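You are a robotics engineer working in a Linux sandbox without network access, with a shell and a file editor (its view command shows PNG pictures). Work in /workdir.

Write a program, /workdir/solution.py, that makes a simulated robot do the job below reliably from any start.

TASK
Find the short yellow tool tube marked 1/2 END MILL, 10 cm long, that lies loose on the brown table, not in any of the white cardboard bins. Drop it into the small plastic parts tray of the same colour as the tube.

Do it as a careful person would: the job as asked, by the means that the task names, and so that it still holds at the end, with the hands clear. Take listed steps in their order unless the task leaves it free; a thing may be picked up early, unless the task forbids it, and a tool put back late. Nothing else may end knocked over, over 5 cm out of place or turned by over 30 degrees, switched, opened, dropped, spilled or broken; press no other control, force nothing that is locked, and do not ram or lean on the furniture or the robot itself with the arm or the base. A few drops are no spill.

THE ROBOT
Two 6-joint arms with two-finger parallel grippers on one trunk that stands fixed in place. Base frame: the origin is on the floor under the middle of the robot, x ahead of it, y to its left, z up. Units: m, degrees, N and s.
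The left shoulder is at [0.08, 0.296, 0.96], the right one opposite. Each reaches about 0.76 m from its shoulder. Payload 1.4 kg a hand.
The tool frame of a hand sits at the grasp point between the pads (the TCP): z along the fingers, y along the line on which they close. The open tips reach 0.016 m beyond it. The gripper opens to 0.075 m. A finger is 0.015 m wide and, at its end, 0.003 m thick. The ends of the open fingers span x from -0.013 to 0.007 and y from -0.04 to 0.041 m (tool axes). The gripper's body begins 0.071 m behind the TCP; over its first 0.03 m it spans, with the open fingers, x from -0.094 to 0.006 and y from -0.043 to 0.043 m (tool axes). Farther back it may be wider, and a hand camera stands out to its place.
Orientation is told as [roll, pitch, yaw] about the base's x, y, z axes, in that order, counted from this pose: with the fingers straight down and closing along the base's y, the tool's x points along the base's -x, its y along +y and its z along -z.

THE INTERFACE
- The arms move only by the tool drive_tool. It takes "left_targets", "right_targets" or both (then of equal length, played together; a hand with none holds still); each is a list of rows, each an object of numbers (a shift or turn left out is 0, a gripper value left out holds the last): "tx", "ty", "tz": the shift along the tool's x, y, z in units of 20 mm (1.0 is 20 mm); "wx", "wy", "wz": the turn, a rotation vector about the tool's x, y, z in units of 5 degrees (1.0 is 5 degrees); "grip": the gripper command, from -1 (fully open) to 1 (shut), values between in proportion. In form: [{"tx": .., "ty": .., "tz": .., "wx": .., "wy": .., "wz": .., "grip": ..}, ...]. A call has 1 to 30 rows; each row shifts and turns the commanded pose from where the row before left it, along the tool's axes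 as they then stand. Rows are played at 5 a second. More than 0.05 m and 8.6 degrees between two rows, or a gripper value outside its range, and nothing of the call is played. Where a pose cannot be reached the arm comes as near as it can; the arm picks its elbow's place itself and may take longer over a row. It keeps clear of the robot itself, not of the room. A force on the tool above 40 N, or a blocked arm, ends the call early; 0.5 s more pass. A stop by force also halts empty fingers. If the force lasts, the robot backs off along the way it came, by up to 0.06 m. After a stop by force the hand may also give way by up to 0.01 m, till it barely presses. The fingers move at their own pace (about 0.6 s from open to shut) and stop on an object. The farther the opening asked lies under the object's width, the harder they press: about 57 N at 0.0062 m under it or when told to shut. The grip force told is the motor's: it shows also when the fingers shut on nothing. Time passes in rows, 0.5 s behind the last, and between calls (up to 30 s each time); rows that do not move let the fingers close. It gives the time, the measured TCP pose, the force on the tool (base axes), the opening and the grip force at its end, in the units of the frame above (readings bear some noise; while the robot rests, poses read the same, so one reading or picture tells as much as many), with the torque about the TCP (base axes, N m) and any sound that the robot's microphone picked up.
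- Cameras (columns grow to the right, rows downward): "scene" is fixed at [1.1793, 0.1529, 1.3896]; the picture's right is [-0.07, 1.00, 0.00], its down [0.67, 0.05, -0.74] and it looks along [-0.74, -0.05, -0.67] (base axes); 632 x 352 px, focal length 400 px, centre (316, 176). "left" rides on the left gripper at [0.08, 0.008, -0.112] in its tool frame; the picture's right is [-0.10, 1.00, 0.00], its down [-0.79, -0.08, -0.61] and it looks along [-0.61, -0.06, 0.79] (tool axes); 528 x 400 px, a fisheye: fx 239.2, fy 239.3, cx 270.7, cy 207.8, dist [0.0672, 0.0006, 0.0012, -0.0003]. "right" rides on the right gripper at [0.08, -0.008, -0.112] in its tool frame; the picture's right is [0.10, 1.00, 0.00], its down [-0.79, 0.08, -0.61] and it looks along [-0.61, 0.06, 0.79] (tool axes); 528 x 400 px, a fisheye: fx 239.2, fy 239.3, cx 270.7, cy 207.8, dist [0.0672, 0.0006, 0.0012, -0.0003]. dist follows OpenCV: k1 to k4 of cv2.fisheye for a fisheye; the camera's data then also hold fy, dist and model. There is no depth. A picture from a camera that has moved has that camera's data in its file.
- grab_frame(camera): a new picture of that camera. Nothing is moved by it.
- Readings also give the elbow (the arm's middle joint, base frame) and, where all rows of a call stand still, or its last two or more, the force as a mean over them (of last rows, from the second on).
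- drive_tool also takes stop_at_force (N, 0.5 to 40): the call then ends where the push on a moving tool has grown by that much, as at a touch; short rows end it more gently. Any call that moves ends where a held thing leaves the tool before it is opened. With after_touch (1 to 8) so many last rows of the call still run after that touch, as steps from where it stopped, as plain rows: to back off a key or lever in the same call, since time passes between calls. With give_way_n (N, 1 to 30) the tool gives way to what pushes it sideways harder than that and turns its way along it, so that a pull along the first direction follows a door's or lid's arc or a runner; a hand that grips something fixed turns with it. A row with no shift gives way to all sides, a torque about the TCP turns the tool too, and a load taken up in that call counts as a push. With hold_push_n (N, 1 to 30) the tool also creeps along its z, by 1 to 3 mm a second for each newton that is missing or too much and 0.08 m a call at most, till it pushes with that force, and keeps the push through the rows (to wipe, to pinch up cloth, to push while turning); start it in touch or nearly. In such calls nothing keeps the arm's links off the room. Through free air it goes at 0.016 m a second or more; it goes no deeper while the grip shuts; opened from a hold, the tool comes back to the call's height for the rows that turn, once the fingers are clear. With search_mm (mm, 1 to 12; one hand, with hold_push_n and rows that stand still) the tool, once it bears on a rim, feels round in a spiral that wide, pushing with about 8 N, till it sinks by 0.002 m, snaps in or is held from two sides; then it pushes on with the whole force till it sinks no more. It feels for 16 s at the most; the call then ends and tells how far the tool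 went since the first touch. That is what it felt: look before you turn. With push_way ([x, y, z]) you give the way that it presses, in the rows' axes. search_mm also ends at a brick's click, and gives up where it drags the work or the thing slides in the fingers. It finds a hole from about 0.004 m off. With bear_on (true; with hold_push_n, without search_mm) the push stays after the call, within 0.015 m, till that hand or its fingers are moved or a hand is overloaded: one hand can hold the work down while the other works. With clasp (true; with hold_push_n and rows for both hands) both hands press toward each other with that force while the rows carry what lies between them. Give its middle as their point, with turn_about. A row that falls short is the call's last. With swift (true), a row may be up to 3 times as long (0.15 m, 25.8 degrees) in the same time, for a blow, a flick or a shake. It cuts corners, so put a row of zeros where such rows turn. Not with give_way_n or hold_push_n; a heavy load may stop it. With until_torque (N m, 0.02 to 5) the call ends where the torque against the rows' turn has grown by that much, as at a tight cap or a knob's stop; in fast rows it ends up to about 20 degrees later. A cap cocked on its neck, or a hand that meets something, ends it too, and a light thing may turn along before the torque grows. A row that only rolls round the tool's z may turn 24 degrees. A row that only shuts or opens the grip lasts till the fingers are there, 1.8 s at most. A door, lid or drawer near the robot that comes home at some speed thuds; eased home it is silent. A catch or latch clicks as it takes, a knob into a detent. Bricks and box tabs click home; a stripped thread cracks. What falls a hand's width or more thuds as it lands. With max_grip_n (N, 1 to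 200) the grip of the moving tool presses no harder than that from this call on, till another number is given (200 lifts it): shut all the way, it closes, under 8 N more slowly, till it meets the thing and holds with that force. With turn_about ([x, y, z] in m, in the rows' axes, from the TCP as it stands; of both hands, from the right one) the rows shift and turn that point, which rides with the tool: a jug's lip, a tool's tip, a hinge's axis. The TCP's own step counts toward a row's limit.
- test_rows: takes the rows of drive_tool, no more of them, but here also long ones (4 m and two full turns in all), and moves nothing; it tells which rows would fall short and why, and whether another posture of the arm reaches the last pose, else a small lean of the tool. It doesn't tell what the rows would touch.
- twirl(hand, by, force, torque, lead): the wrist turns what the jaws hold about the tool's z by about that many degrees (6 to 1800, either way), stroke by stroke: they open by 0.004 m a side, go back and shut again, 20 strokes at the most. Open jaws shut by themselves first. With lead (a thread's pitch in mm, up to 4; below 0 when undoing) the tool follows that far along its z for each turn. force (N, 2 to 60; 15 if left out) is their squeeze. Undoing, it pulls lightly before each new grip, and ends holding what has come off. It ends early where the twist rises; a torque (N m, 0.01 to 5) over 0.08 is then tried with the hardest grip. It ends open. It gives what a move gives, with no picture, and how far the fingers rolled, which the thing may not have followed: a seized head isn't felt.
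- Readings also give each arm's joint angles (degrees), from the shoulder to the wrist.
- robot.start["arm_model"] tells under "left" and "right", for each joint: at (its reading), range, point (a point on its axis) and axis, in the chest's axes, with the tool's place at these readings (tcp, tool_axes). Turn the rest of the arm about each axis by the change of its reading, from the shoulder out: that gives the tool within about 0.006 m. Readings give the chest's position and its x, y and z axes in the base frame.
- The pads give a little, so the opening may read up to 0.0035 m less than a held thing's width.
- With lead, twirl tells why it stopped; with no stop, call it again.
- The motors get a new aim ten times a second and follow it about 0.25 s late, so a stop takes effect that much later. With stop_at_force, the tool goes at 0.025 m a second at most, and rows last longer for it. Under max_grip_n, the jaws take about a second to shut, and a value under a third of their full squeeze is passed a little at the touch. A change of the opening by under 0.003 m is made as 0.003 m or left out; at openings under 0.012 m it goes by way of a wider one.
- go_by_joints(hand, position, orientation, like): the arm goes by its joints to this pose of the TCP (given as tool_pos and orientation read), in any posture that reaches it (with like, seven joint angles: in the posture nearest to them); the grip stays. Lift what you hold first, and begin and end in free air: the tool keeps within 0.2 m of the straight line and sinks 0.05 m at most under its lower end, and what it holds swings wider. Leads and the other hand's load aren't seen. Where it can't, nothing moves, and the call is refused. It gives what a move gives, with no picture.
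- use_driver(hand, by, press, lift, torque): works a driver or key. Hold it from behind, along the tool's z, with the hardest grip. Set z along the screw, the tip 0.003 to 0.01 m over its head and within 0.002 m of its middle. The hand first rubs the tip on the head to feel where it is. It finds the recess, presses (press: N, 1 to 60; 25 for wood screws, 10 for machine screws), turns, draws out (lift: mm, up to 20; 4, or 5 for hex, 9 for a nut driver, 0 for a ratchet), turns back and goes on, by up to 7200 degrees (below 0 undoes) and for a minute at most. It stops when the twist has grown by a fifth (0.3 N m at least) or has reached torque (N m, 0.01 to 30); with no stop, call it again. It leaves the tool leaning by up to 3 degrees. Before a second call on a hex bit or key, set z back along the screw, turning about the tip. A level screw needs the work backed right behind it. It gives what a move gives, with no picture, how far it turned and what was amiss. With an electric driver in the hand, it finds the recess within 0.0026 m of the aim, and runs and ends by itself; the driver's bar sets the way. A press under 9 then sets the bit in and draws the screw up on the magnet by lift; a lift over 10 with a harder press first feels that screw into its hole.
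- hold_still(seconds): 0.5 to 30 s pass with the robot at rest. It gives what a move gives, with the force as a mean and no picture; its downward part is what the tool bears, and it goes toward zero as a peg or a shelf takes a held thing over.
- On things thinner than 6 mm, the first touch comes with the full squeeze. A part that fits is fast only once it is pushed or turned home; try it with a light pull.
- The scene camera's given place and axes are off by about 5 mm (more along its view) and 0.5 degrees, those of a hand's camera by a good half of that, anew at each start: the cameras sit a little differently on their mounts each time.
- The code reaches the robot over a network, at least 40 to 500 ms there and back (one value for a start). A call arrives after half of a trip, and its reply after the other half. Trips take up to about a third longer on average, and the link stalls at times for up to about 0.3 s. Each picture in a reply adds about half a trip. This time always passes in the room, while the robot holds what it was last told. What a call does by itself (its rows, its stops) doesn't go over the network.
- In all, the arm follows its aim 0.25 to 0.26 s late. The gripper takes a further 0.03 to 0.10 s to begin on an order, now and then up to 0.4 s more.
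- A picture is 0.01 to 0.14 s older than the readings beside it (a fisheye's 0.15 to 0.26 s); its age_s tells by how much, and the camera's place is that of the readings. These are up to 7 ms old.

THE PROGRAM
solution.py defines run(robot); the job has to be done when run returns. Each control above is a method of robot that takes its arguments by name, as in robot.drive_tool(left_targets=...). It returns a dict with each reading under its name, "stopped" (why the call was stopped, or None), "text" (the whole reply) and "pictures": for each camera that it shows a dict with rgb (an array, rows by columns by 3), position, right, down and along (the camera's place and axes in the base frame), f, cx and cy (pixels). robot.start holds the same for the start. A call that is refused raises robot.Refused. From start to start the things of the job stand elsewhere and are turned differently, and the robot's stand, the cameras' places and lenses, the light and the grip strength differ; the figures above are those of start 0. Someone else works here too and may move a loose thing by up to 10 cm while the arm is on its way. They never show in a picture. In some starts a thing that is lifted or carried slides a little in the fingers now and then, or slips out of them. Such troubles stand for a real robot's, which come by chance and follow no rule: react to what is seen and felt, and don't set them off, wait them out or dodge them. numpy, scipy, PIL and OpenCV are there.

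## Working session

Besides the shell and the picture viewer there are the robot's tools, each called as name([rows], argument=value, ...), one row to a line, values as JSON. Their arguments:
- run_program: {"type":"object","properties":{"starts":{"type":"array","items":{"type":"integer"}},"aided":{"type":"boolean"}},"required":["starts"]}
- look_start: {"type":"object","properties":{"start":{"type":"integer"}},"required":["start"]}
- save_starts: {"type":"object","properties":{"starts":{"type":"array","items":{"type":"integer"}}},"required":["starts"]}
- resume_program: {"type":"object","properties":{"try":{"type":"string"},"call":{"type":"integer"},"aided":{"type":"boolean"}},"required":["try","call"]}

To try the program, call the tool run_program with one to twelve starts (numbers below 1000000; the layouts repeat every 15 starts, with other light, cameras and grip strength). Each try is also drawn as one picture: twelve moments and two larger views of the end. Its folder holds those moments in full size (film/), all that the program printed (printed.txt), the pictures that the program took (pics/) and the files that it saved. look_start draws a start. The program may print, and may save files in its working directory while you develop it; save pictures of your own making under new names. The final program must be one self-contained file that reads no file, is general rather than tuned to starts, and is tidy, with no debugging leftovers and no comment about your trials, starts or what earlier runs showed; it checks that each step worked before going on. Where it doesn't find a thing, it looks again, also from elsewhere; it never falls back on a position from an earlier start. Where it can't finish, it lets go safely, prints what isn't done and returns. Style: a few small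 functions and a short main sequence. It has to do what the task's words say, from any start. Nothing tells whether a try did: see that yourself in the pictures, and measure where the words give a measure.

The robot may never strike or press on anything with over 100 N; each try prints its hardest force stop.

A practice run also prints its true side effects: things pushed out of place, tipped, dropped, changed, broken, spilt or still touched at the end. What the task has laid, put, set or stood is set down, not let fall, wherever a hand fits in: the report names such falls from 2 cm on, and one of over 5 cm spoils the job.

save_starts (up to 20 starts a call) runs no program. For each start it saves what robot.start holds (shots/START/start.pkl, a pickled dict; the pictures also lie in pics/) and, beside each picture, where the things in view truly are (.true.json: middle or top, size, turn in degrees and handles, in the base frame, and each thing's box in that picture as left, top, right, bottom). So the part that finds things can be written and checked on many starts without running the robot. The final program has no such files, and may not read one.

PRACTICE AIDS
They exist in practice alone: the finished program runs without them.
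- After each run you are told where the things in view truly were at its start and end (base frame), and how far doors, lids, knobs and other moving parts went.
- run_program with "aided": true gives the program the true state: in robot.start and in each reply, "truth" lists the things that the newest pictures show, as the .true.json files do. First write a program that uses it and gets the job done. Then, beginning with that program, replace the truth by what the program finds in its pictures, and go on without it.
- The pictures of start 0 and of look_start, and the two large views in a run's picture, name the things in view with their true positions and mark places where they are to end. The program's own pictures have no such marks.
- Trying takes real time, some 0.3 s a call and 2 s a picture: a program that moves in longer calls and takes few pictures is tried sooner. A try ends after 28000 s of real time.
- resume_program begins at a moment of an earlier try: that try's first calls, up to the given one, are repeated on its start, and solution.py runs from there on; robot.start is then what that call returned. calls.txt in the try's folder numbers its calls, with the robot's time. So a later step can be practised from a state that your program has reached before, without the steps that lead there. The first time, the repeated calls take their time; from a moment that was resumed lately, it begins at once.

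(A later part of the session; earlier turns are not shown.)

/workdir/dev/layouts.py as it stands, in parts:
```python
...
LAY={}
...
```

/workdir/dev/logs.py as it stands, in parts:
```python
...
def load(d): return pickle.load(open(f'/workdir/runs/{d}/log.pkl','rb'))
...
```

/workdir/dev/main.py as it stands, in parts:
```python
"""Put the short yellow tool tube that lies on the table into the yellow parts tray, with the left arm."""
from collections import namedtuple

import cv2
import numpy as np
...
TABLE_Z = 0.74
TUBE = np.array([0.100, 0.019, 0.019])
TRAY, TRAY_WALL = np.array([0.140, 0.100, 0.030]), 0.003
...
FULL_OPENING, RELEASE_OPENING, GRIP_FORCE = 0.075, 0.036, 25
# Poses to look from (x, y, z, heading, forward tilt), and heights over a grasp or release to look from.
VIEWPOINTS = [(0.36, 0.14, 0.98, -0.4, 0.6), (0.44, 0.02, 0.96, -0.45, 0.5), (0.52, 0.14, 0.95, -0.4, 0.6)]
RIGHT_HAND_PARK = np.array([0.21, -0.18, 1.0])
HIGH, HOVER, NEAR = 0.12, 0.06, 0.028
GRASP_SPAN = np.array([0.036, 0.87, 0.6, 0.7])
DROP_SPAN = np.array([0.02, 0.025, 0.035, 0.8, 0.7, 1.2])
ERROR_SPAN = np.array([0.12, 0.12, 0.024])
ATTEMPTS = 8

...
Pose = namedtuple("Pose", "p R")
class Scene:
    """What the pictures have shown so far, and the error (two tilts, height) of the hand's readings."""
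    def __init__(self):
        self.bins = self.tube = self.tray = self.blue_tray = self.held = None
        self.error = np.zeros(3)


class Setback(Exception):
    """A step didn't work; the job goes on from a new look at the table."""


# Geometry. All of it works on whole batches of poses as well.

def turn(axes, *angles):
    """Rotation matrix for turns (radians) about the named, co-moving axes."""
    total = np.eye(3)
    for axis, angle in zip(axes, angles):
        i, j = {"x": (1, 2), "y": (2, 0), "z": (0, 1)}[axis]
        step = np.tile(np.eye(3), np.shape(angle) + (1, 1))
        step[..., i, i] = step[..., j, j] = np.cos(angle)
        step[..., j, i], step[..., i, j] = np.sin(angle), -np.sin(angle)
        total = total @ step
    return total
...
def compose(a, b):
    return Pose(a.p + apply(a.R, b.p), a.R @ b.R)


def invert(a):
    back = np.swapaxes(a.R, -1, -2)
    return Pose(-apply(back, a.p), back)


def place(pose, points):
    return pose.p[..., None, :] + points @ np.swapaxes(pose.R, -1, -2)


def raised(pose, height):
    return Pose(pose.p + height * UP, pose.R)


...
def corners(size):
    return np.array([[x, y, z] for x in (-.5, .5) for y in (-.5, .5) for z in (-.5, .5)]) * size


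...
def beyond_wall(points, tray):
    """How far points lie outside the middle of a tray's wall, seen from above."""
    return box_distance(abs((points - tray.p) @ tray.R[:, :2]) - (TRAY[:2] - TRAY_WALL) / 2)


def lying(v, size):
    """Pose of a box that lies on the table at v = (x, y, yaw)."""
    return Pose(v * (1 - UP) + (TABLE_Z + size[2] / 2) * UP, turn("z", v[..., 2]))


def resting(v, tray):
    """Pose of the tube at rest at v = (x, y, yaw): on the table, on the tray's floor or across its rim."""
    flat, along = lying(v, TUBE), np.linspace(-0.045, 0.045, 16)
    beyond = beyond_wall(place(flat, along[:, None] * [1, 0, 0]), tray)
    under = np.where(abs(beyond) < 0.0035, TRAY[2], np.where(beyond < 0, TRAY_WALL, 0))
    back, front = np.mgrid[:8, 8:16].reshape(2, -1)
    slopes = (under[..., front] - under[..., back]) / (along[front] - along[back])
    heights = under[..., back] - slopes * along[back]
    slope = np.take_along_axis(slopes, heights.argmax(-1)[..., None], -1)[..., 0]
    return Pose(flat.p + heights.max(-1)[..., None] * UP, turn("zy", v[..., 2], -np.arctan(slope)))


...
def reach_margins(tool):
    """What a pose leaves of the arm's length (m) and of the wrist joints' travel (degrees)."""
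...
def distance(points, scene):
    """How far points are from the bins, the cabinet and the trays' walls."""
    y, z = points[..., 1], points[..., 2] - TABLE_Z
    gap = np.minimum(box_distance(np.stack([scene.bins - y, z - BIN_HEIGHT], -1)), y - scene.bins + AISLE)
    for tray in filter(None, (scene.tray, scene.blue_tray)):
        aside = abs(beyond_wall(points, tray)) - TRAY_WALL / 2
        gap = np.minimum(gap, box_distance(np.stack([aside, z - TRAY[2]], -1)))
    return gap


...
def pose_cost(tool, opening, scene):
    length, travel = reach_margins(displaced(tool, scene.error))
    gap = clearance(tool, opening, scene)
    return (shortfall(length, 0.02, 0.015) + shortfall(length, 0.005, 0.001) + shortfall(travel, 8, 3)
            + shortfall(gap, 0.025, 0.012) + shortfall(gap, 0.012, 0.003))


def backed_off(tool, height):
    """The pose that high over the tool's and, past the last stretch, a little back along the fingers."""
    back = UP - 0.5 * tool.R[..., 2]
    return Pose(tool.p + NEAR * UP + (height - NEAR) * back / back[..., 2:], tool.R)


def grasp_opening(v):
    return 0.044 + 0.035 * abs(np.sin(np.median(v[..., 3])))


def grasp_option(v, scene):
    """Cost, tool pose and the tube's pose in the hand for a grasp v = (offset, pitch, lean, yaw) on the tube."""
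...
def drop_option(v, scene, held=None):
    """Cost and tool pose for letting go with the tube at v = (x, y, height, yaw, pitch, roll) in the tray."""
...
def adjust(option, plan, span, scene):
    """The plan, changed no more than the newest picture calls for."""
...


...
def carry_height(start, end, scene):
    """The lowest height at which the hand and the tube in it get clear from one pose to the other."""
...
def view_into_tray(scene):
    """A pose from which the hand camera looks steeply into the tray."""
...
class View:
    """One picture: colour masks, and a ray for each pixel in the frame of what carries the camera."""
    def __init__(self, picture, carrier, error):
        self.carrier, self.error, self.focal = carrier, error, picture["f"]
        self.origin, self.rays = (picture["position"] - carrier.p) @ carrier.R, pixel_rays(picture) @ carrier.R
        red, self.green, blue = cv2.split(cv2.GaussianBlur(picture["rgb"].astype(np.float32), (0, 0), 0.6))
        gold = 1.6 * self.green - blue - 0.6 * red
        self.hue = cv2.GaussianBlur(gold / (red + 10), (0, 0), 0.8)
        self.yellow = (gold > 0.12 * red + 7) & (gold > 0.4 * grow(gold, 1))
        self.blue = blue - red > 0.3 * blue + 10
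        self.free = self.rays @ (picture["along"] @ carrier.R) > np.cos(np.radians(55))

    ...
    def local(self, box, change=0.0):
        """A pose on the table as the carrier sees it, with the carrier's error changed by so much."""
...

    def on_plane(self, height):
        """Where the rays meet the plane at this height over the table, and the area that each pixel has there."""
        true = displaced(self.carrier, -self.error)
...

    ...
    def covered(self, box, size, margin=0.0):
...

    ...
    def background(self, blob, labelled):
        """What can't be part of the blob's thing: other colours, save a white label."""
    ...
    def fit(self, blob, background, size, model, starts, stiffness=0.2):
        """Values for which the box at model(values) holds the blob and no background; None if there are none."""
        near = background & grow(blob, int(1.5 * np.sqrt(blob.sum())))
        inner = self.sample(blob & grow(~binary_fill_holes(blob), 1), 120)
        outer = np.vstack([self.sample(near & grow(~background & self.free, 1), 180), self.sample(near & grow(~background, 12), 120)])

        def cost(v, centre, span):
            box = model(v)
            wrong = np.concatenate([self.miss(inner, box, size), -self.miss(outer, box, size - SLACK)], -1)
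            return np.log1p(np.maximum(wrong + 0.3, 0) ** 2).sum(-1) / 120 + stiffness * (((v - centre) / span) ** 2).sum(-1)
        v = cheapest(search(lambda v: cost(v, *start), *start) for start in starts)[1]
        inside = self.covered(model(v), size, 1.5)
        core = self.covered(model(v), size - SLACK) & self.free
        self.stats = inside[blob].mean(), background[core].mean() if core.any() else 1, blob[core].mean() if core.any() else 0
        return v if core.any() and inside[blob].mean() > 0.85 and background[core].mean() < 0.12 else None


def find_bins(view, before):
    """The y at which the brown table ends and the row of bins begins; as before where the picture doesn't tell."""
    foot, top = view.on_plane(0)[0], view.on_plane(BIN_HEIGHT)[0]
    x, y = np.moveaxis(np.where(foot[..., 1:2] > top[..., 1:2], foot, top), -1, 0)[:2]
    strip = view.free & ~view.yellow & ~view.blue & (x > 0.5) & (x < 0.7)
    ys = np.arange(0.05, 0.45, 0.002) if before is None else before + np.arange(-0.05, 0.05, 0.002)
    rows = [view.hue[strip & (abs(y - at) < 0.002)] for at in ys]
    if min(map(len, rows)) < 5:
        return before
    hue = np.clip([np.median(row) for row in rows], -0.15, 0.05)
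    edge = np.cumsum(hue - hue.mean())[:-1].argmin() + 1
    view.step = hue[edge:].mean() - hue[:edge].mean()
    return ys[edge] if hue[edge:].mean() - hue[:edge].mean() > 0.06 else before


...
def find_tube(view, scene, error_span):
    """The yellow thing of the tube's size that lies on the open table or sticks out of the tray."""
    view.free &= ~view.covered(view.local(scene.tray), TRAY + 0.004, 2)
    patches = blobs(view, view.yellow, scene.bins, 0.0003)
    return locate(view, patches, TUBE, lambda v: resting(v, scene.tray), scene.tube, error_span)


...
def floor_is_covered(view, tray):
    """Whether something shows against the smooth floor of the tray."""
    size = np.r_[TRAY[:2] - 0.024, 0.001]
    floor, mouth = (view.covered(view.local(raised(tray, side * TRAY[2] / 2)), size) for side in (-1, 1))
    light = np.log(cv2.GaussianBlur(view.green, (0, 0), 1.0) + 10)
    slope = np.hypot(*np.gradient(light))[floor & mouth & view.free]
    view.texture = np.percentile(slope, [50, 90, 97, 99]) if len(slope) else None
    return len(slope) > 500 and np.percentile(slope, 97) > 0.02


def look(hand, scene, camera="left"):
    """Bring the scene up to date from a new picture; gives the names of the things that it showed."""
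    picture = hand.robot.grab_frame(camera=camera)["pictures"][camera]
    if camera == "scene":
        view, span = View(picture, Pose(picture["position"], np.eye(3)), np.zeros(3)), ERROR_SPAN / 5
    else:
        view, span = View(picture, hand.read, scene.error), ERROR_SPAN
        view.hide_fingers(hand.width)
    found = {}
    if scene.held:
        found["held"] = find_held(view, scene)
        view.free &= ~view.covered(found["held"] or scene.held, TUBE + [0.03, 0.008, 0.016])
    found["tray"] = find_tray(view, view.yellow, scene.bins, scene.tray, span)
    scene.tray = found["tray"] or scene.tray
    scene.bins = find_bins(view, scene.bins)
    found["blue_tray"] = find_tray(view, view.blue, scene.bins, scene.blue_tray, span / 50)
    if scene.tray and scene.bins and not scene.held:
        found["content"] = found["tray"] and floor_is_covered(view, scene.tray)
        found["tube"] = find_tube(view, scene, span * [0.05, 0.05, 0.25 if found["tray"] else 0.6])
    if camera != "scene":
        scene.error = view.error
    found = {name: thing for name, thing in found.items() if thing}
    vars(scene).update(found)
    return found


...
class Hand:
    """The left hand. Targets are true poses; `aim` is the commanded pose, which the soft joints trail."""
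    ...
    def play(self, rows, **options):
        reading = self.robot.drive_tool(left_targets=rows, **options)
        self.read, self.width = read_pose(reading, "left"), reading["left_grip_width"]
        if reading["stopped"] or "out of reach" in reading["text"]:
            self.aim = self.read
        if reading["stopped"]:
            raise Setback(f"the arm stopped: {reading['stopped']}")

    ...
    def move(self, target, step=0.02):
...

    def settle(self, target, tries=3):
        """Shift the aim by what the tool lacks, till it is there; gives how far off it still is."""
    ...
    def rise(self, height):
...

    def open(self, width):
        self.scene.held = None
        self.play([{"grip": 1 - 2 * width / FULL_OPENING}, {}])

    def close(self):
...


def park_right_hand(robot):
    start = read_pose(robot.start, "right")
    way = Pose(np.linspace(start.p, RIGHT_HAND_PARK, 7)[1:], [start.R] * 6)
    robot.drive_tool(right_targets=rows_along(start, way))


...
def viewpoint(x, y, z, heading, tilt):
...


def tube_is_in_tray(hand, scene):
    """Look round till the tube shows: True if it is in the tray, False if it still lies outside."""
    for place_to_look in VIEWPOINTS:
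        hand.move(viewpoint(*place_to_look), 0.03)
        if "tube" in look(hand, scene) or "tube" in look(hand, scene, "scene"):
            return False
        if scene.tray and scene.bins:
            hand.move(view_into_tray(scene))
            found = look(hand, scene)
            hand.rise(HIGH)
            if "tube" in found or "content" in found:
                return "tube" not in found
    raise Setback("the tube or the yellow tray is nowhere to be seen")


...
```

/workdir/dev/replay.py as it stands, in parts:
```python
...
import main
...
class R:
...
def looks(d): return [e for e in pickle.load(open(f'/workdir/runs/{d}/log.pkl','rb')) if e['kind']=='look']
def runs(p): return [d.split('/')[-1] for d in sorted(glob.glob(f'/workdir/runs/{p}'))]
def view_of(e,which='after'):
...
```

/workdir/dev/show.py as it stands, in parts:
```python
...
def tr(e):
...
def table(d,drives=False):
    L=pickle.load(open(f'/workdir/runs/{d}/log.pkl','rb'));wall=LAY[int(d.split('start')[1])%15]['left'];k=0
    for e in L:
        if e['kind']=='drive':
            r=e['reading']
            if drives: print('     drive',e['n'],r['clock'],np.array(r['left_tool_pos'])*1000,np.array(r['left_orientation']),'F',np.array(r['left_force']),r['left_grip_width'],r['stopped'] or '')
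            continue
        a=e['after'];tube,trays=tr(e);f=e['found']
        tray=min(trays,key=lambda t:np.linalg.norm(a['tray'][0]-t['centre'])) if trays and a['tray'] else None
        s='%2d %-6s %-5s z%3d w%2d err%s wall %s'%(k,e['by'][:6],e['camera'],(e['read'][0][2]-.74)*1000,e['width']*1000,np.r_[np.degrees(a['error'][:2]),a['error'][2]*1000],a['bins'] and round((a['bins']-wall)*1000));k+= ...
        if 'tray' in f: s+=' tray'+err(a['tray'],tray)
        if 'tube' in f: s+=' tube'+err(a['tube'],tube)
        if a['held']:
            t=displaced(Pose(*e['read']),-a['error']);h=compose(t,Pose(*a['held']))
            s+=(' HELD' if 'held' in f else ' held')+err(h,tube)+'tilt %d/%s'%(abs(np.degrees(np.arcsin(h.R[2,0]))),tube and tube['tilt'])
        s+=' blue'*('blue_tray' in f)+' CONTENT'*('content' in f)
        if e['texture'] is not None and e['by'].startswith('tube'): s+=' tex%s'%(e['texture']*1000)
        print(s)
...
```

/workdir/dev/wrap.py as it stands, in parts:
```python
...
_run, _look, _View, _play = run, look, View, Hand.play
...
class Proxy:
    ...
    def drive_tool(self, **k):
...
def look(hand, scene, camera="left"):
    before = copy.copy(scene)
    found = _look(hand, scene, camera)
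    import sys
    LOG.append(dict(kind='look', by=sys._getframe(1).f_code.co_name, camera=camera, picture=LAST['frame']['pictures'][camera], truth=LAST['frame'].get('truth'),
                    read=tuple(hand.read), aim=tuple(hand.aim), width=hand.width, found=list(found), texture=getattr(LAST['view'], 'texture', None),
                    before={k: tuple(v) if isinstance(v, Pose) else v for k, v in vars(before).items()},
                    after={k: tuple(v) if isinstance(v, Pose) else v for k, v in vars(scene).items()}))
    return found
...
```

```bash
cd /workdir && cat dev/layouts.py | head -40; python - <<'E'
import sys;sys.path.insert(0,'dev')
from layouts import LAY
for i in range(15): print(i,LAY[i])
E
python dev/show.py t 009_start2[0-6]
```

```text
import json,numpy as np
LAY={}
BIN={0:(.591,.404),1:(.591,.353),2:(.591,.353),3:(.591,.353),4:(.541,.403),5:(.591,.354),6:(.591,.353),7:(.591,.353),8:(.591,.403),9:(.591,.353),10:(.541,.404),11:(.641,.354),12:(.591,.353),13:(.541,.353),14:(.641,.353)}
for i in range(15):
    T=[t for k in range(i,60,15) for c in('scene','left','right') for t in json.load(open(f'/workdir/shots/{k}/pics/000_{c}.true.json'))['things'] if 'size' in t]
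    b=[t['centre'] for t in T if t['name']=='lot bin' and t['centre'][1]<.45 and t['centre'][0]<.7]
    if b: BIN[i]=tuple(b[0][:2])
    tube=[t for t in T if t['name']=='tool tube' and t['centre'][1]<.22][0]
    tray=[t for t in T if t['name']=='parts tray'][0]
    bx,by=BIN[i]
    LAY[i]=dict(tube=(*tube['centre'][:2],np.radians(tube['yaw'])),tray=(*tray['centre'][:2],np.radians(tray['yaw'])),left=by-.1215,right=by-.1215-.388,front=bx-.1825+.037,
      blue=[t['centre'][:2] for t in T if t['name']=='parts tray' and t['centre']!=tray['centre']][:1],known=bool(b))
if __name__=='__main__':
    for i,l in LAY.items(): print(i,BIN[i],l['known'],l['blue'])
0 {'tube': (0.513, 0.188, np.float64(-0.3141592653589793)), 'tray': (0.762, 0.06, np.float64(2.6179938779914944)), 'left': 0.28250000000000003, 'right': -0.10549999999999998, 'front': 0.44549999999999995, 'blue': [], 'known': True}
1 {'tube': (0.628, 0.175, np.float64(-0.20943951023931956)), 'tray': (0.574, -0.045, np.float64(-2.0245819323134224)), 'left': 0.23149999999999998, 'right': -0.15650000000000003, 'front': 0.44549999999999995, 'blue': [], 'known': True}
2 {'tube': (0.715, 0.161, np.float64(-0.3490658503988659)), 'tray': (0.593, -0.061, np.float64(-2.6354471705114375)), 'left': 0.23149999999999998, 'right': -0.15650000000000003, 'front': 0.44549999999999995, 'blue': [], 'known': True}
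3 {'tube': (0.536, 0.11, np.float64(-0.7853981633974483)), 'tray': (0.653, -0.106, np.float64(-0.05235987755982989)), 'left': 0.23149999999999998, 'right': -0.15650000000000003, 'front': 0.44549999999999995, 'blue': [], 'known': True}
4 {'tube': (0.426, 0.128, np.float64(0.4363323129985824)), 'tray': (0.467, -0.04, np.float64(1.710422666954443)), 'left': 0.28150000000000003, 'right': -0.10649999999999998, 'front': 0.3955, 'blue': [], 'known': True}
5 {'tube': (0.549, 0.152, np.float64(-1.9373154697137058)), 'tray': (0.581, -0.083, np.float64(-0.9948376736367679)), 'left': 0.23249999999999998, 'right': -0.15550000000000003, 'front': 0.44549999999999995, 'blue': [], 'known': True}
6 {'tube': (0.568, 0.105, np.float64(2.2863813201125716)), 'tray': (0.558, -0.071, np.float64(-0.15707963267948966)), 'left': 0.23149999999999998, 'right': -0.15650000000000003, 'front': 0.44549999999999995, 'blue': [], 'known': True}
7 {'tube': (0.509, 0.094, np.float64(1.3788101090755203)), 'tray': (0.488, -0.073, np.float64(-1.8325957145940461)), 'left': 0.23149999999999998, 'right': -0.15650000000000003, 'front': 0.44549999999999995, 'blue': [], 'known': True}
8 {'tube': (0.525, 0.149, np.float64(-1.0995574287564276)), 'tray': (0.708, -0.006, np.float64(-1.1519173063162575)), 'left': 0.28250000000000003, 'right': -0.10549999999999998, 'front': 0.4955, 'blue': [], 'known': True}
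9 {'tube': (0.494, 0.155, np.float64(-1.5882496193148399)), 'tray': (0.596, 0.006, np.float64(-1.0995574287564276)), 'left': 0.23149999999999998, 'right': -0.15650000000000003, 'front': 0.44549999999999995, 'blue': [], 'known': True}
10 {'tube': (0.666, 0.172, np.float64(0.2792526803190927)), 'tray': (0.698, -0.032, np.float64(1.6406094968746698)), 'left': 0.28250000000000003, 'right': -0.10549999999999998, 'front': 0.3955, 'blue': [], 'known': True}
11 {'tube': (0.528, 0.16, np.float64(-2.9321531433504737)), 'tray': (0.573, -0.038, np.float64(-0.7155849933176751)), 'left': 0.23249999999999998, 'right': -0.15550000000000003, 'front': 0.4955, 'blue': [], 'known': True}
12 {'tube': (0.62, 0.056, np.float64(-2.827433388230814)), 'tray': (0.655, -0.095, np.float64(0.15707963267948966)), 'left': 0.23149999999999998, 'right': -0.15650000000000003, 'front': 0.44549999999999995, 'blue': [], 'known': True}
13 {'tube': (0.447, 0.107, np.float64(-1.8325957145940461)), 'tray': (0.507, -0.047, np.float64(-1.2042771838760873)), 'left': 0.23149999999999998, 'right': -0.15650000000000003, 'front': 0.3955, 'blue': [], 'known': True}
14 {'tube': (0.54, 0.091, np.float64(-2.076941809873252)), 'tray': (0.634, -0.071, np.float64(-2.8099800957108707)), 'left': 0.23149999999999998, 'right': -0.15650000000000003, 'front': 0.4955, 'blue': [], 'known': True}
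== 009_start20
 0 tube_i left  z239 w75 err[ 1.  1. -1.] wall None tray(-22 -2 0|-4) blue
 1 tube_i scene z239 w75 err[ 1.  1. -1.] wall 4 tray(1 1 0|0) tube(0 2 0|1) CONTENT tex[13. 35. 44. 53.]
 2 tube_i left  z144 w75 err[1. 1. 3.] wall 4 tray(-3 1 0|-3) blue CONTENT tex[12. 25. 31. 37.]
 3 tube_i left  z245 w75 err[2. 1. 2.] wall -4 tray(-15 -1 0|-3) tube(3 -5 0|-3) blue CONTENT tex[14. 30. 40. 49.]
 4 close_ left  z149 w43 err[2. 2. 3.] wall -4 tube(-7 0 0|-3) blue
 5 close_ left  z 68 w43 err[ 2.  2. -0.] wall -10 tube(-3 8 0|-2) blue
 6 close_ left  z128 w43 err[2. 2. 4.] wall -16 tube(-8 -2 0|-3) blue
 7 close_ left  z 79 w43 err[2. 2. 6.] wall -26 tube(-7 -3 0|-3) blue
 8 close_ left  z 49 w43 err[2. 2. 6.] wall -36 tube(-5 -2 0|-3) blue
 9 pick   left  z 80 w18 err[2. 2. 6.] wall -28 HELD(-3 -1 -2|-3)tilt 0/1
10 close_ left  z150 w18 err[2. 1. 6.] wall -28 tray(0 1 0|-4) held(1 4 -2|-3)tilt 3/1 blue
11 close_ left  z 89 w18 err[2. 1. 3.] wall -28 tray(2 2 0|-4) held(1 3 0|-3)tilt 6/5 blue
12 close_ left  z 58 w18 err[1. 1. 2.] wall -28 tray(2 2 0|-4) held(1 3 1|-4)tilt 6/5 blue
13 tube_i left  z240 w35 err[2. 1. 2.] wall -6 tray(-16 -1 0|-4) blue CONTENT tex[ 35. 132. 195. 224.]
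14 tube_i scene z240 w35 err[2. 1. 2.] wall 4 tray(1 1 0|0) CONTENT tex[ 62. 202. 248. 274.]
15 tube_i left  z148 w35 err[2. 1. 3.] wall 4 tray(-2 0 0|-3) blue CONTENT tex[ 18.  95. 160. 185.]
== 009_start21
 0 tube_i left  z237 w75 err[ 1.  2. -3.] wall None tray(-1 14 0|1) blue
 1 tube_i scene z237 w75 err[ 1.  2. -3.] wall 3 tray(-17 1 0|-1) tube(-17 2 0|0) CONTENT tex[11. 40. 46. 51.]
 2 tube_i left  z145 w75 err[ 1.  2. -2.] wall 3 tray(2 3 0|0) tube(0 4 0|0) blue CONTENT tex[12. 22. 28. 33.]
 3 tube_i left  z238 w75 err[ 1.  3. -4.] wall 9 tray(5 12 0|1) tube(3 8 0|2) blue CONTENT tex[16. 28. 41. 51.]
 4 close_ left  z141 w44 err[ 0.  3. -1.] wall 9 tray(3 4 0|1) tube(0 1 0|1) blue CONTENT
 5 close_ left  z 76 w44 err[ 0.  3. -4.] wall 9 tray(3 -6 0|0) tube(3 -6 0|0) blue
 6 close_ left  z 36 w44 err[ -1.   3. -12.] wall 9 tray(1 -23 0|0) tube(5 -10 0|0) blue
 7 pick   left  z 59 w18 err[ -2.   3. -13.] wall 9 tray(2 -15 0|0) HELD(-2 -1 10|2)tilt 17/2 blue
 8 close_ left  z 86 w18 err[-1.  2. -2.] wall 9 tray(7 2 0|1) held(8 0 -6|0)tilt 5/19 blue
 9 close_ left  z 62 w18 err[-0.  2. -2.] wall 9 tray(9 4 0|1) held(10 3 -8|1)tilt 6/21 blue
10 tube_i left  z237 w35 err[ 1.  3. -3.] wall 11 tray(7 13 0|1) blue CONTENT tex[ 45. 186. 245. 269.]
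11 tube_i scene z237 w35 err[ 1.  3. -3.] wall 3 tray(-15 2 0|-1) CONTENT tex[ 37. 153. 229. 263.]
12 tube_i left  z145 w35 err[ 1.  2. -1.] wall 3 tray(3 3 0|0) blue CONTENT tex[ 21. 110. 184. 217.]
== 009_start22
 0 tube_i left  z239 w75 err[ 0. -2.  4.] wall None tray(-9 3 0|-3) blue
 1 tube_i scene z239 w75 err[ 0. -2.  4.] wall 5 tray(0 0 0|0) tube(-1 2 0|-3) CONTENT tex[20. 33. 38. 43.]
 2 tube_i left  z149 w75 err[ 0. -2.  7.] wall 5 tray(-5 -6 0|-2) tube(5 -8 0|-4) blue CONTENT tex[15. 26. 33. 39.]
 3 tube_i left  z247 w75 err[ 1. -3.  6.] wall -5 tray(-12 1 0|-2) tube(-3 -3 0|-3) blue CONTENT tex[17. 32. 37. 40.]
 4 close_ left  z146 w43 err[ 1. -2.  4.] wall -19 tube(-3 -14 0|-4) blue
 5 close_ left  z 83 w43 err[ 1. -2.  1.] wall -19 tube(-3 -18 0|-4) blue
 6 close_ left  z144 w43 err[ 0. -3.  4.] wall -19 tray(2 3 0|-2) tube(6 -3 0|-4) blue CONTENT
 7 close_ left  z 73 w43 err[ 0. -3.  5.] wall -19 tube(4 -2 0|-3) blue
 8 close_ left  z 51 w43 err[ 0. -3.  6.] wall -19 tube(2 -4 0|-3) blue
 9 pick   left  z 81 w18 err[ 0. -3.  6.] wall -19 held(5 -5 0|-4)tilt 0/10 blue
10 close_ left  z 93 w18 err[ 0. -3.  7.] wall -19 tray(1 -5 0|-2) held(3 -7 -2|-3)tilt 2/5
11 close_ left  z 64 w18 err[ 0. -3.  7.] wall -19 tray(2 -6 0|-2) held(2 -7 -3|-3)tilt 3/6
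12 tube_i left  z244 w35 err[ 1. -3.  6.] wall -5 tray(-11 1 0|-2) blue CONTENT tex[ 66. 242. 279. 298.]
13 tube_i scene z244 w35 err[ 1. -3.  6.] wall 3 tray(-2 -1 0|0) CONTENT tex[121. 288. 364. 394.]
14 tube_i left  z150 w35 err[ 1. -3.  8.] wall 3 tray(-6 -8 0|-2) blue CONTENT tex[ 23. 134. 200. 225.]
== 009_start23
 0 tube_i left  z238 w75 err[ 0. -1.  2.] wall None tray(-5 9 0|0) blue
 1 tube_i scene z238 w75 err[ 0. -1.  2.] wall 2 tray(-8 0 0|0) tube(-11 1 0|4) blue CONTENT tex[14. 48. 59. 66.]
 2 tube_i left  z147 w75 err[ 1. -1.  5.] wall 2 tray(2 2 0|1) blue CONTENT tex[12. 23. 32. 42.]
 3 tube_i left  z244 w75 err[ 1. -1.  4.] wall 2 tray(-5 8 0|1) tube(2 3 0|1) blue tex[14. 33. 45. 54.]
 4 close_ left  z144 w45 err[ 1. -1.  7.] wall 2 tube(2 0 0|0) blue
 5 close_ left  z 85 w45 err[ 1. -1.  3.] wall 2 tube(3 -5 0|0) blue
 6 close_ left  z 49 w45 err[ 1. -1.  2.] wall 2 tube(4 -6 0|0) blue
 7 pick   left  z 74 w18 err[ 1. -1.  2.] wall 2 HELD(5 -5 0|0)tilt 1/1 blue
 8 close_ left  z112 w18 err[ 1. -1.  6.] wall 2 tray(1 -6 0|1) held(3 -8 -1|3)tilt 30/43 blue
 9 close_ left  z 89 w18 err[ 0. -1.  7.] wall 2 tray(1 -7 0|1) held(2 -8 -1|2)tilt 33/46 blue
10 tube_i left  z246 w35 err[ 1. -1.  7.] wall 0 tray(-5 9 0|1) blue tex[108. 214. 233. 241.]
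11 tube_i scene z246 w35 err[ 1. -1.  7.] wall 2 tray(-8 0 0|1) blue CONTENT tex[ 47. 232. 322. 354.]
12 tube_i left  z151 w35 err[ 1. -1.  6.] wall 2 tray(0 2 0|1) blue CONTENT tex[ 41. 152. 197. 213.]
== 009_start24
 0 tube_i left  z240 w75 err[ 1.  1. -3.] wall None tray(-11 -3 0|-3) blue
 1 tube_i scene z240 w75 err[ 1.  1. -3.] wall -5 tray(-11 -5 0|0) tube(-12 -6 0|0) CONTENT tex[14. 36. 42. 46.]
 2 tube_i left  z144 w75 err[ 2.  1. -2.] wall -5 tray(-1 -2 0|-3) CONTENT tex[12. 22. 31. 37.]
 3 tube_i left  z238 w75 err[ 2.  2. -4.] wall -5 tray(-5 -6 0|-4) tube(5 -3 0|-3) blue CONTENT tex[12. 20. 24. 30.]
 4 close_ left  z137 w44 err[ 2.  2. -2.] wall -3 tube(-5 4 0|-2)
 5 close_ left  z 71 w44 err[2. 2. 2.] wall -5 tube(-4 6 0|-2)
 6 close_ left  z 45 w44 err[2. 2. 3.] wall -15 tube(-4 6 0|-2)
 7 pick   left  z 73 w18 err[2. 2. 3.] wall -13 HELD(-3 5 0|-3)tilt 0/1
 8 close_ left  z154 w18 err[2. 1. 3.] wall -13 tray(2 -5 0|-4) held(3 -3 -3|-4)tilt 7/10 blue
 9 close_ left  z 92 w18 err[2. 1. 0.] wall -13 tray(3 -2 0|-3) held(4 -2 -1|-4)tilt 8/11 blue
10 close_ left  z 61 w18 err[ 2.  1. -1.] wall -13 tray(4 -2 0|-3) held(4 -3 0|-3)tilt 8/11 blue
11 tube_i left  z248 w35 err[ 2.  2. -2.] wall -5 tray(-5 -5 0|-3) blue CONTENT tex[ 61. 169. 223. 262.]
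12 tube_i scene z248 w35 err[ 2.  2. -2.] wall -5 tray(-10 -5 0|0) CONTENT tex[ 31. 153. 241. 303.]
13 tube_i left  z159 w35 err[ 2.  1. -1.] wall -5 tray(3 -1 0|-2) blue CONTENT tex[ 22. 111. 184. 203.]
== 009_start25
 0 tube_i left  z239 w75 err[ 1. -1.  1.] wall -14 tray(-16 -13 0|-2) tube(-4 -16 0|-3) blue tex[13. 23. 30. 33.]
 1 tube_i left  z146 w75 err[ 1. -2.  2.] wall -14 tray(-6 -6 0|-2) blue CONTENT tex[ 9. 19. 23. 29.]
 2 tube_i left  z242 w75 err[ 1. -1.  1.] wall -14 tray(-16 -12 0|-2) tube(-5 -15 0|-3) blue tex[13. 23. 33. 41.]
 3 close_ left  z140 w44 err[ 2. -1. -0.] wall -2 tray(-9 -1 0|-2) tube(0 -1 0|-2) blue CONTENT
 4 close_ left  z 73 w44 err[ 2. -1. -2.] wall 0 tray(-9 -1 0|-2) tube(2 0 0|-3) blue
 5 close_ left  z 41 w44 err[ 1. -1. -2.] wall 2 tray(-8 -1 0|-2) tube(4 0 0|-2) blue
 6 pick   left  z 69 w18 err[ 1. -1. -1.] wall 2 tray(-7 -2 0|-2) HELD(4 1 2|-2)tilt 3/2 blue
 7 close_ left  z108 w18 err[ 1. -2.  4.] wall 2 tray(-1 -5 0|-2) held(3 -6 0|-1)tilt 19/25 blue
 8 close_ left  z 82 w18 err[ 1. -2.  4.] wall 2 tray(-1 -4 0|-2) held(3 -6 1|-2)tilt 21/28 blue
 9 tube_i left  z243 w35 err[ 1. -1.  2.] wall -10 tray(-16 -11 0|-2) blue tex[ 38. 111. 149. 157.]
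10 tube_i scene z243 w35 err[ 1. -1.  2.] wall -6 tray(-11 -6 0|-1) CONTENT tex[ 50. 155. 203. 225.]
11 tube_i left  z150 w35 err[ 1. -2.  3.] wall -6 tray(-3 -4 0|-2) blue CONTENT tex[ 14.  93. 130. 152.]
== 009_start26
 0 tube_i left  z238 w75 err[-1. -4.  9.] wall -4 tray(-2 -2 0|0) tube(-1 -5 0|-1) blue CONTENT tex[20. 34. 39. 42.]
 1 tube_i left  z153 w75 err[-1. -4. 11.] wall -4 tray(-3 -11 0|0) blue CONTENT tex[13. 26. 32. 35.]
 2 tube_i left  z249 w75 err[-1. -4. 13.] wall -2 tray(-3 2 0|1) tube(-4 -3 0|-1) blue CONTENT tex[20. 30. 36. 44.]
 3 close_ left  z152 w44 err[ 0. -4. 10.] wall -8 tray(-1 -2 0|0) tube(-1 -6 0|0) CONTENT
 4 close_ left  z 87 w44 err[ 1. -3.  8.] wall -10 tray(-3 -2 0|0) tube(-2 -7 0|0) CONTENT
 5 close_ left  z 52 w44 err[ 1. -3.  7.] wall -10 tray(-3 -3 0|0) tube(-2 -7 0|0) CONTENT
 6 pick   left  z 80 w18 err[ 0. -3.  8.] wall -10 tray(-3 -5 0|0) HELD(-7 -8 -8|1)tilt 19/4
 7 close_ left  z105 w18 err[-0. -4. 12.] wall -10 tray(-3 -13 0|0) held(-6 -9 -8|1)tilt 4/14 blue
 8 close_ left  z 76 w18 err[-1. -4. 13.] wall -10 tray(-4 -14 0|0) held(-7 -10 -8|1)tilt 3/15 blue
 9 tube_i left  z254 w35 err[-0. -4. 13.] wall -4 tray(-6 1 0|0) blue CONTENT tex[ 22. 143. 208. 239.]
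10 tube_i scene z254 w35 err[-0. -4. 13.] wall 10 blue
11 tube_i left  z159 w35 err[-1. -4. 13.] wall 10 tray(-5 -12 0|0) blue CONTENT tex[ 18. 101. 166. 226.]
```

```bash
cd /workdir && cp dev/main.py dev/main_v1.py && python - <<'E'
import re
p='dev/main.py';s=open(p).read()
def rep(a,b):
    global s
    assert s.count(a)==1,(s.count(a),a)
    s=s.replace(a,b)
rep('''    ys = np.arange(0.05, 0.45, 0.002) if before is None else before + np.arange(-0.05, 0.05, 0.002)
    rows = [view.hue[strip & (abs(y - at) < 0.002)] for at in ys]
    if min(map(len, rows)) < 5:
        return before
    hue = np.clip([np.median(row) for row in rows], -0.15, 0.05)
    edge = np.cumsum(hue - hue.mean())[:-1].argmin() + 1
    view.step = hue[edge:].mean() - hue[:edge].mean()
    return ys[edge] if hue[edge:].mean() - hue[:edge].mean() > 0.06 else before
''','''    ys = np.arange(0.05, 0.45, 0.002) if before is None else before + np.arange(-0.05, 0.05, 0.002)
    rows = {at: view.hue[strip & (abs(y - at) < 0.002)] for at in ys}
    ys = [at for at in ys if len(rows[at]) >= 5]
    if len(ys) < 30 or view.height < 0.19:
        return before
    hue = np.clip([np.median(rows[at]) for at in ys], -0.15, 0.05)
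    edge = np.cumsum(hue - hue.mean()).argmin() + 1
    return ys[edge] if 8 < edge < len(ys) - 8 and hue[edge:].mean() - hue[:edge].mean() > 0.06 else before
''')
rep('''        self.carrier, self.error, self.focal = carrier, error, picture["f"]
''','''        self.carrier, self.error = carrier, error
        self.focal, self.height = picture["f"], picture["position"][2] - TABLE_Z
''')
rep('''        self.stats = inside[blob].mean(), background[core].mean() if core.any() else 1, blob[core].mean() if core.any() else 0
''','')
rep("np.percentile(slope, 97) > 0.02","np.percentile(slope, 97) > 0.08")
open(p,'w').write(s)
E
cat > /tmp/t1.py <<'E'
import sys;sys.path.insert(0,'/workdir/dev')
from replay import *
from layouts import LAY
from show import tr
from multiprocessing import Pool
def job(d):
    wall=LAY[int(d.split('start')[1])%15]['left'];out=[];o2=[]
    for k,e in enumerate(looks(d)):
        v=view_of(e);b=find_bins(v,None if k<2 else wall+0.0011)
        out.append('%s%d:%s'%(e['camera'][0],v.height*100,'-' if b is None or b==wall+.0011 else round((b-wall)*1000)))
        if 'tray' in e['found'] and e['camera']=='left':
            a=e['after'];tray=Pose(*a['tray']);_,trays=tr(e)
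            if a['held']: v.free&=~v.covered(Pose(*a['held']),TUBE+[.03,.008,.016])
            pts,area=v.on_plane(.015);c=v.covered(v.local(raised(tray,0)),TRAY*[1,1,0.01])&v.free
            t=min(trays,key=lambda t:np.linalg.norm(a['tray'][0]-t['centre'])) if trays else None
            o2.append('%s%d:%.2f/%d'%(e['by'][0]+('H' if a['held'] else ''),v.height*100,area[c].sum()/.014,np.linalg.norm(tray.p-t['centre'])*1000 if t else -1))
    return d+' '+' '.join(out)+'\n      '+' '.join(o2)
with Pool(8) as p: print('\n'.join(p.map(job,runs('00[89]*'))))
E
nproc; python /tmp/t1.py
```

```text
2
008_start15 l28:-4 l16:- l11:- l9:- l13:- l10:- l8:- l32:-11 s57:-7 l19:-
      t28:1.00/7 c16:0.81/5 c11:0.73/8 c9:0.81/10 cH10:1.08/3 cH8:0.70/7 t32:0.87/4 t19:1.09/1
008_start16 l28:5 l20:1 l15:- l22:-3 l24:-3 l19:-5 l16:- l18:- l21:- l17:- l28:15 s80:3 l21:-
      t28:1.05/10 c20:0.96/19 c15:0.63/18 c22:1.27/15 c24:1.14/15 c19:1.13/15 c16:1.04/16 pH18:1.17/19 cH21:0.77/3 cH17:0.44/3 t28:1.06/18 t21:1.09/4
009_start17 l28:5 s109:3 l20:- l20:- l28:3 l15:- l9:- l6:- l8:- l10:- l6:- l29:1 s109:3 l20:-
      t28:1.05/7 t20:1.10/1 t20:1.10/2 t28:1.05/7 cH10:0.99/1 cH6:0.72/1 t29:1.05/5 t20:1.10/3
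009_start18 l28:-1 s70:5 l28:-3 s70:3 l25:5 s70:3
      t28:0.88/57 t28:1.02/4 t25:1.10/9
009_start19 l28:3 l23:- l29:1 l24:-7 l17:- l14:- l17:- l19:- l15:- l29:-3 s66:-1 l24:-
      t28:1.10/3 t23:1.09/6 t29:1.12/5 c24:1.25/7 c17:1.03/10 c14:0.86/12 pH17:1.08/11 cH19:0.48/12 cH15:0.46/12 t29:1.11/4 t24:1.10/10
009_start20 l28:-6 s56:4 l19:- l29:-5 l21:-7 l12:- l17:- l12:- l9:- l12:- l19:- l12:- l9:- l29:-5 s56:3 l20:-
      t28:1.07/21 t19:1.10/3 t29:1.07/14 cH19:1.04/0 cH12:0.79/3 cH9:0.65/2 t29:1.06/16 t20:1.10/2
009_start21 l28:9 s57:1 l21:- l29:9 l22:3 l15:- l11:- l14:- l12:- l9:- l28:11 s57:1 l21:-
      t28:1.07/14 t21:1.09/3 t29:1.06/13 c22:0.94/4 c15:0.60/7 c11:0.45/23 pH14:0.75/14 cH12:0.69/7 cH9:0.58/9 t28:1.07/14 t21:1.09/3
009_start22 l28:-1 s77:3 l22:- l29:-5 l23:-17 l17:- l22:- l15:- l12:- l16:- l16:- l13:- l28:-5 s77:3 l22:-
      t28:1.10/9 t22:1.10/7 t29:1.12/11 c22:0.66/3 cH16:0.55/5 cH13:0.57/6 t28:1.12/11 t22:1.10/9
009_start23 l28:6 s70:0 l18:- l29:1 l23:-5 l17:- l13:- l16:- l12:- l9:- l29:1 s70:-1 l18:-
      t28:1.02/10 t18:1.09/3 t29:1.03/8 cH12:0.80/6 cH9:0.83/7 t29:1.03/10 t18:1.10/1
009_start24 l28:-3 s76:-3 l21:-9 l28:-5 l20:-5 l13:- l11:- l13:- l21:- l14:- l11:- l29:-5 s76:-5 l22:-
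      t28:1.06/11 t21:1.09/2 t28:1.05/8 cH21:0.82/5 cH14:0.68/4 cH11:0.63/4 t29:1.06/6 t22:1.11/2
009_start25 l28:-14 l17:- l28:-13 l18:- l11:- l8:- l11:- l10:- l7:- l28:-11 s59:-5 l18:-
      t28:1.02/20 t17:1.10/8 t28:1.03/20 c18:1.15/9 c11:0.80/9 c8:0.66/8 pH11:0.61/7 cH10:0.94/4 cH7:0.82/4 t28:1.03/19 t18:1.10/5
009_start26 l28:-4 l21:- l28:-3 l21:-9 l15:- l11:- l14:- l14:- l11:- l29:-5 s111:9 l21:-
      t28:1.04/3 t21:1.09/11 t28:1.05/3 c21:1.26/2 c15:1.21/3 c11:1.00/4 pH14:1.14/5 cH14:0.58/13 cH11:0.60/14 t29:1.05/5 t21:1.09/12
009_start27 l28:-7 s75:-1 l28:-7 s75:-3 l25:-1 s75:-3 l28:-9 s75:-3 l28:-7 s75:-3 l25:-3 s75:-3 l28:-9 s75:-3 l28:-7 s75:-3 l25:-1 s75:-3 l28:-9 s75:-3 l28:-9 s75:-3 l25:-3 s75:-3 l28:-9 s75:-3 l28:-5 s75:-3 l25:-3 s75:-3 l28:-11 s75:-3 l28:-9 s75:-3 l25:-3 s75:-3 l28:-9 s75:-3 l28:-7 s75:-3 l25:-3 s75:-3 l28:-11 s75:-3 l28:-9 s75:-3 l25:-3 s75:-3
      t28:1.03/14 t28:1.03/13 t25:1.11/8 t28:1.04/17 t28:1.03/13 t25:1.11/9 t28:1.04/17 t28:1.03/13 t25:1.11/8 t28:1.04/17 t28:1.03/14 t25:1.10/8 t28:1.04/17 t28:1.03/13 t25:1.11/9 t28:1.04/18 t28:1.03/14 t25:1.11/10 t28:1.04/17 t28:1.03/14 t25:1.11/9 t28:1.04/18 t28:1.03/14 t25:1.11/8
009_start28 l28:1 l22:- l29:3 l23:11 l17:- l14:- l16:- l16:- l13:- l28:3 s65:7 l22:-
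      t28:1.08/5 t22:1.11/7 t29:1.08/6 c23:0.56/12 c17:0.39/12 cH16:0.49/8 cH13:0.57/8 t28:1.08/6 t22:1.09/5
```

```bash
cd /workdir && python - <<'E'
p='dev/main.py';s=open(p).read()
def rep(a,b):
    global s
    assert s.count(a)==1,(s.count(a),a)
    s=s.replace(a,b)
rep("from collections import namedtuple\n","from collections import namedtuple\nfrom contextlib import contextmanager\n")
rep("VIEWPOINTS = [(0.36, 0.14, 0.98, -0.4, 0.6),","VIEWPOINTS = [(0.34, 0.14, 1.0, -0.42, 0.68),")
rep("ATTEMPTS = 8","ATTEMPTS = 10")
rep('''        self.error = np.zeros(3)


class Setback(Exception):
    """A step didn't work; the job goes on from a new look at the table."""
''','''        self.error = np.zeros(3)

    @property
    def trays(self):
        return [tray for tray in (self.tray, self.blue_tray) if tray]


class Setback(Exception):
    """A step didn't work; the job goes on from a new look at the table."""


@contextmanager
def setbacks_reported():
    try:
        yield
    except Setback as setback:
        print(f"Setback: {setback}.")
''')
rep('''def resting(v, tray):
    """Pose of the tube at rest at v = (x, y, yaw): on the table, on the tray's floor or across its rim."""
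    flat, along = lying(v, TUBE), np.linspace(-0.045, 0.045, 16)
    beyond = beyond_wall(place(flat, along[:, None] * [1, 0, 0]), tray)
''','''def resting(v, trays):
    """Pose of the tube at rest at v = (x, y, yaw): on the table, on a tray's floor or across its rim."""
    flat, along = lying(v, TUBE), np.linspace(-0.045, 0.045, 16)
    beyond = np.min([beyond_wall(place(flat, along[:, None] * [1, 0, 0]), tray) for tray in trays], 0)
''')
rep("for tray in filter(None, (scene.tray, scene.blue_tray)):","for tray in scene.trays:")
rep("resting(v, scene.tray), scene.tube","resting(v, scene.trays), scene.tube")
rep('''def look(hand, scene, camera="left"):''','''def look(hand, scene, camera="left", error_span=ERROR_SPAN):''')
rep('''np.zeros(3)), ERROR_SPAN / 5
    else:
        view, span = View(picture, hand.read, scene.error), ERROR_SPAN''','''np.zeros(3)), error_span / 5
    else:
        view, span = View(picture, hand.read, scene.error), error_span''')
rep('''        found["tube"] = find_tube(view, scene, span * [0.05, 0.05, 0.25 if found["tray"] else 0.6])''',
'''        found["tube"] = find_tube(view, scene, np.array([0.006, 0.006, 0.006 if found["tray"] else 0.014]))''')
rep('''        reading = self.robot.drive_tool(left_targets=rows, **options)
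''','''        try:
            reading = self.robot.drive_tool(left_targets=rows, **options)
        except self.robot.Refused as refusal:
            self.aim = self.read
            raise Setback(f"a move was refused: {refusal}") from refusal
''')
rep('''{"grip": 1 - 2 * width / FULL_OPENING}''','''{"grip": max(1 - 2 * width / FULL_OPENING, -1)}''')
rep('''np.linspace(start.p, RIGHT_HAND_PARK, 7)[1:], [start.R] * 6)''','''np.linspace(start.p, RIGHT_HAND_PARK, 11)[1:], [start.R] * 10)''')
i=s.index("def tube_is_in_tray");s=s[:i]+'''def shows_from(spot, name, hand, scene):
    """Go to a viewpoint; whether the hand camera or else the scene camera shows the named thing."""
    hand.rise(HIGH)
    hand.move(viewpoint(*spot), 0.03)
    return name in look(hand, scene) or name in look(hand, scene, "scene")


def survey(hand, scene):
    """Look round till the tube shows; gives where it is: "table", "tray" or None."""
    for spot in 2 * VIEWPOINTS:
        with setbacks_reported():
            if shows_from(spot, "tube", hand, scene):
                return "table"
            if scene.tray and scene.bins:
                hand.move(view_into_tray(scene))
                found = look(hand, scene)
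                hand.rise(HIGH)
                if "tube" in found or "content" in found:
                    return "table" if "tube" in found else "tray"
    return None


def has_moved(before, after):
    return np.linalg.norm(place(after, corners(TUBE)) - place(before, corners(TUBE)), axis=1).max() > 0.03


def close_in(hand, scene, name, make_plan, option, span):
    """Come down over the named thing in steps, looking each time; start over if it has been moved."""
    for _ in range(4):
        plan = make_plan(scene)
        target = option(plan, scene)[1]
        height = carry_height(hand.pose, target, scene) if scene.held else HIGH
        hand.rise(height)
        if not scene.held:
            hand.open(grasp_opening(plan))
        hand.move(backed_off(target, height))
        for step, lower in enumerate([h for h in (HOVER, NEAR) if h < height] + [None]):
            before = getattr(scene, name)
            if name not in look(hand, scene, error_span=ERROR_SPAN / (1 + step)):
                if not any(shows_from(spot, name, hand, scene) for spot in VIEWPOINTS):
                    raise Setback(f"the {name} is out of sight")
                break
            if has_moved(before, getattr(scene, name)):
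                break
            plan = adjust(option, plan, span, scene)
            if lower is None:
                return plan
            hand.settle(backed_off(option(plan, scene)[1], lower), tries=2)
    raise Setback(f"the {name} isn't seen steadily from close by")


def pick(hand, scene):
    _, grasp, held = grasp_option(close_in(hand, scene, "tube", plan_grasp, grasp_option, GRASP_SPAN), scene)
    hand.settle(raised(grasp, NEAR))
    if hand.settle(raised(grasp, -0.002), tries=2) > 0.015:
        raise Setback("the fingers didn't get down to the tube")
    hand.close()
    scene.held = held
    if not hand.holds_tube:
        raise Setback("the fingers missed the tube")
    hand.rise(HOVER)
    look(hand, scene, error_span=ERROR_SPAN / 3)


def deliver(hand, scene):
    release = drop_option(close_in(hand, scene, "tray", plan_drop, drop_option, DROP_SPAN), scene)[1]
    hand.settle(raised(release, NEAR))
    if hand.settle(release, tries=2) > 0.02:
        raise Setback("the tube didn't get down into the tray")
    hand.open(RELEASE_OPENING)


def withdraw(hand, scene):
    """Set the tube back where it lay if it is still held, and lift the empty hand clear."""
    with setbacks_reported():
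        if hand.holds_tube:
            spots = [compose(Pose(scene.tube.p, scene.tube.R @ turn("z", yaw)), invert(scene.held)) for yaw in (0, np.pi)]
            spot = min(spots, key=lambda tool: pose_cost(tool, RELEASE_OPENING, scene))
            hand.rise(HOVER)
            hand.move(backed_off(spot, carry_height(hand.pose, spot, scene)))
            hand.settle(raised(spot, 0.004), tries=1)
    with setbacks_reported():
        hand.open(max(hand.width, RELEASE_OPENING))
        hand.rise(HIGH)


def run(robot):
    scene = Scene()
    hand = Hand(robot, scene)
    park_right_hand(robot)
    where = survey(hand, scene)
    for _ in range(ATTEMPTS):
        if where != "table":
            break
        with setbacks_reported():
            pick(hand, scene)
            deliver(hand, scene)
        withdraw(hand, scene)
        where = survey(hand, scene)
    print({"tray": "Done: the tube lies in the yellow tray.",
           "table": "Not done: the tube still lies outside the yellow tray.",
           None: "Not done: the tube or the yellow tray is nowhere to be seen."}[where])
'''
open(p,'w').write(s)
p='dev/wrap.py';s=open(p).read()
rep('''def look(hand, scene, camera="left"):''','''def look(hand, scene, camera="left", **k):''')
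rep("_look(hand, scene, camera)","_look(hand, scene, camera, **k)")
open(p,'w').write(s)
p='dev/show.py';s=open(p).read()
rep("e['by'].startswith('tube')","e['by'].startswith(('tube','surv'))")
open(p,'w').write(s)
E
python - <<'E'
import sys;sys.path.insert(0,'/workdir/dev')
from main import *
for v in VIEWPOINTS: print(v,reach_margins(viewpoint(*v)))
import pickle,glob
P=[]
for f in glob.glob('/workdir/shots/*/start.pkl'):
    s=pickle.load(open(f,'rb'));P.append(np.r_[s['left_tool_pos'],s['right_tool_pos']])
print(np.min(P,0),np.max(P,0))
E
cat dev/main.py dev/wrap.py > solution.py
```

```text
(0.34, 0.14, 1.0, -0.42, 0.68) (np.float64(0.20065331232501288), np.float64(50.708422951817006))
(0.44, 0.02, 0.96, -0.45, 0.5) (np.float64(0.07359477562918315), np.float64(40.02364268402787))
(0.52, 0.14, 0.95, -0.4, 0.6) (np.float64(0.09099309116118581), np.float64(51.42011194290136))
[ 0.2427  0.0915  0.9593  0.2502 -0.1735  0.9598] [ 0.3726  0.4859  1.0292  0.3546 -0.0513  1.0241]
```

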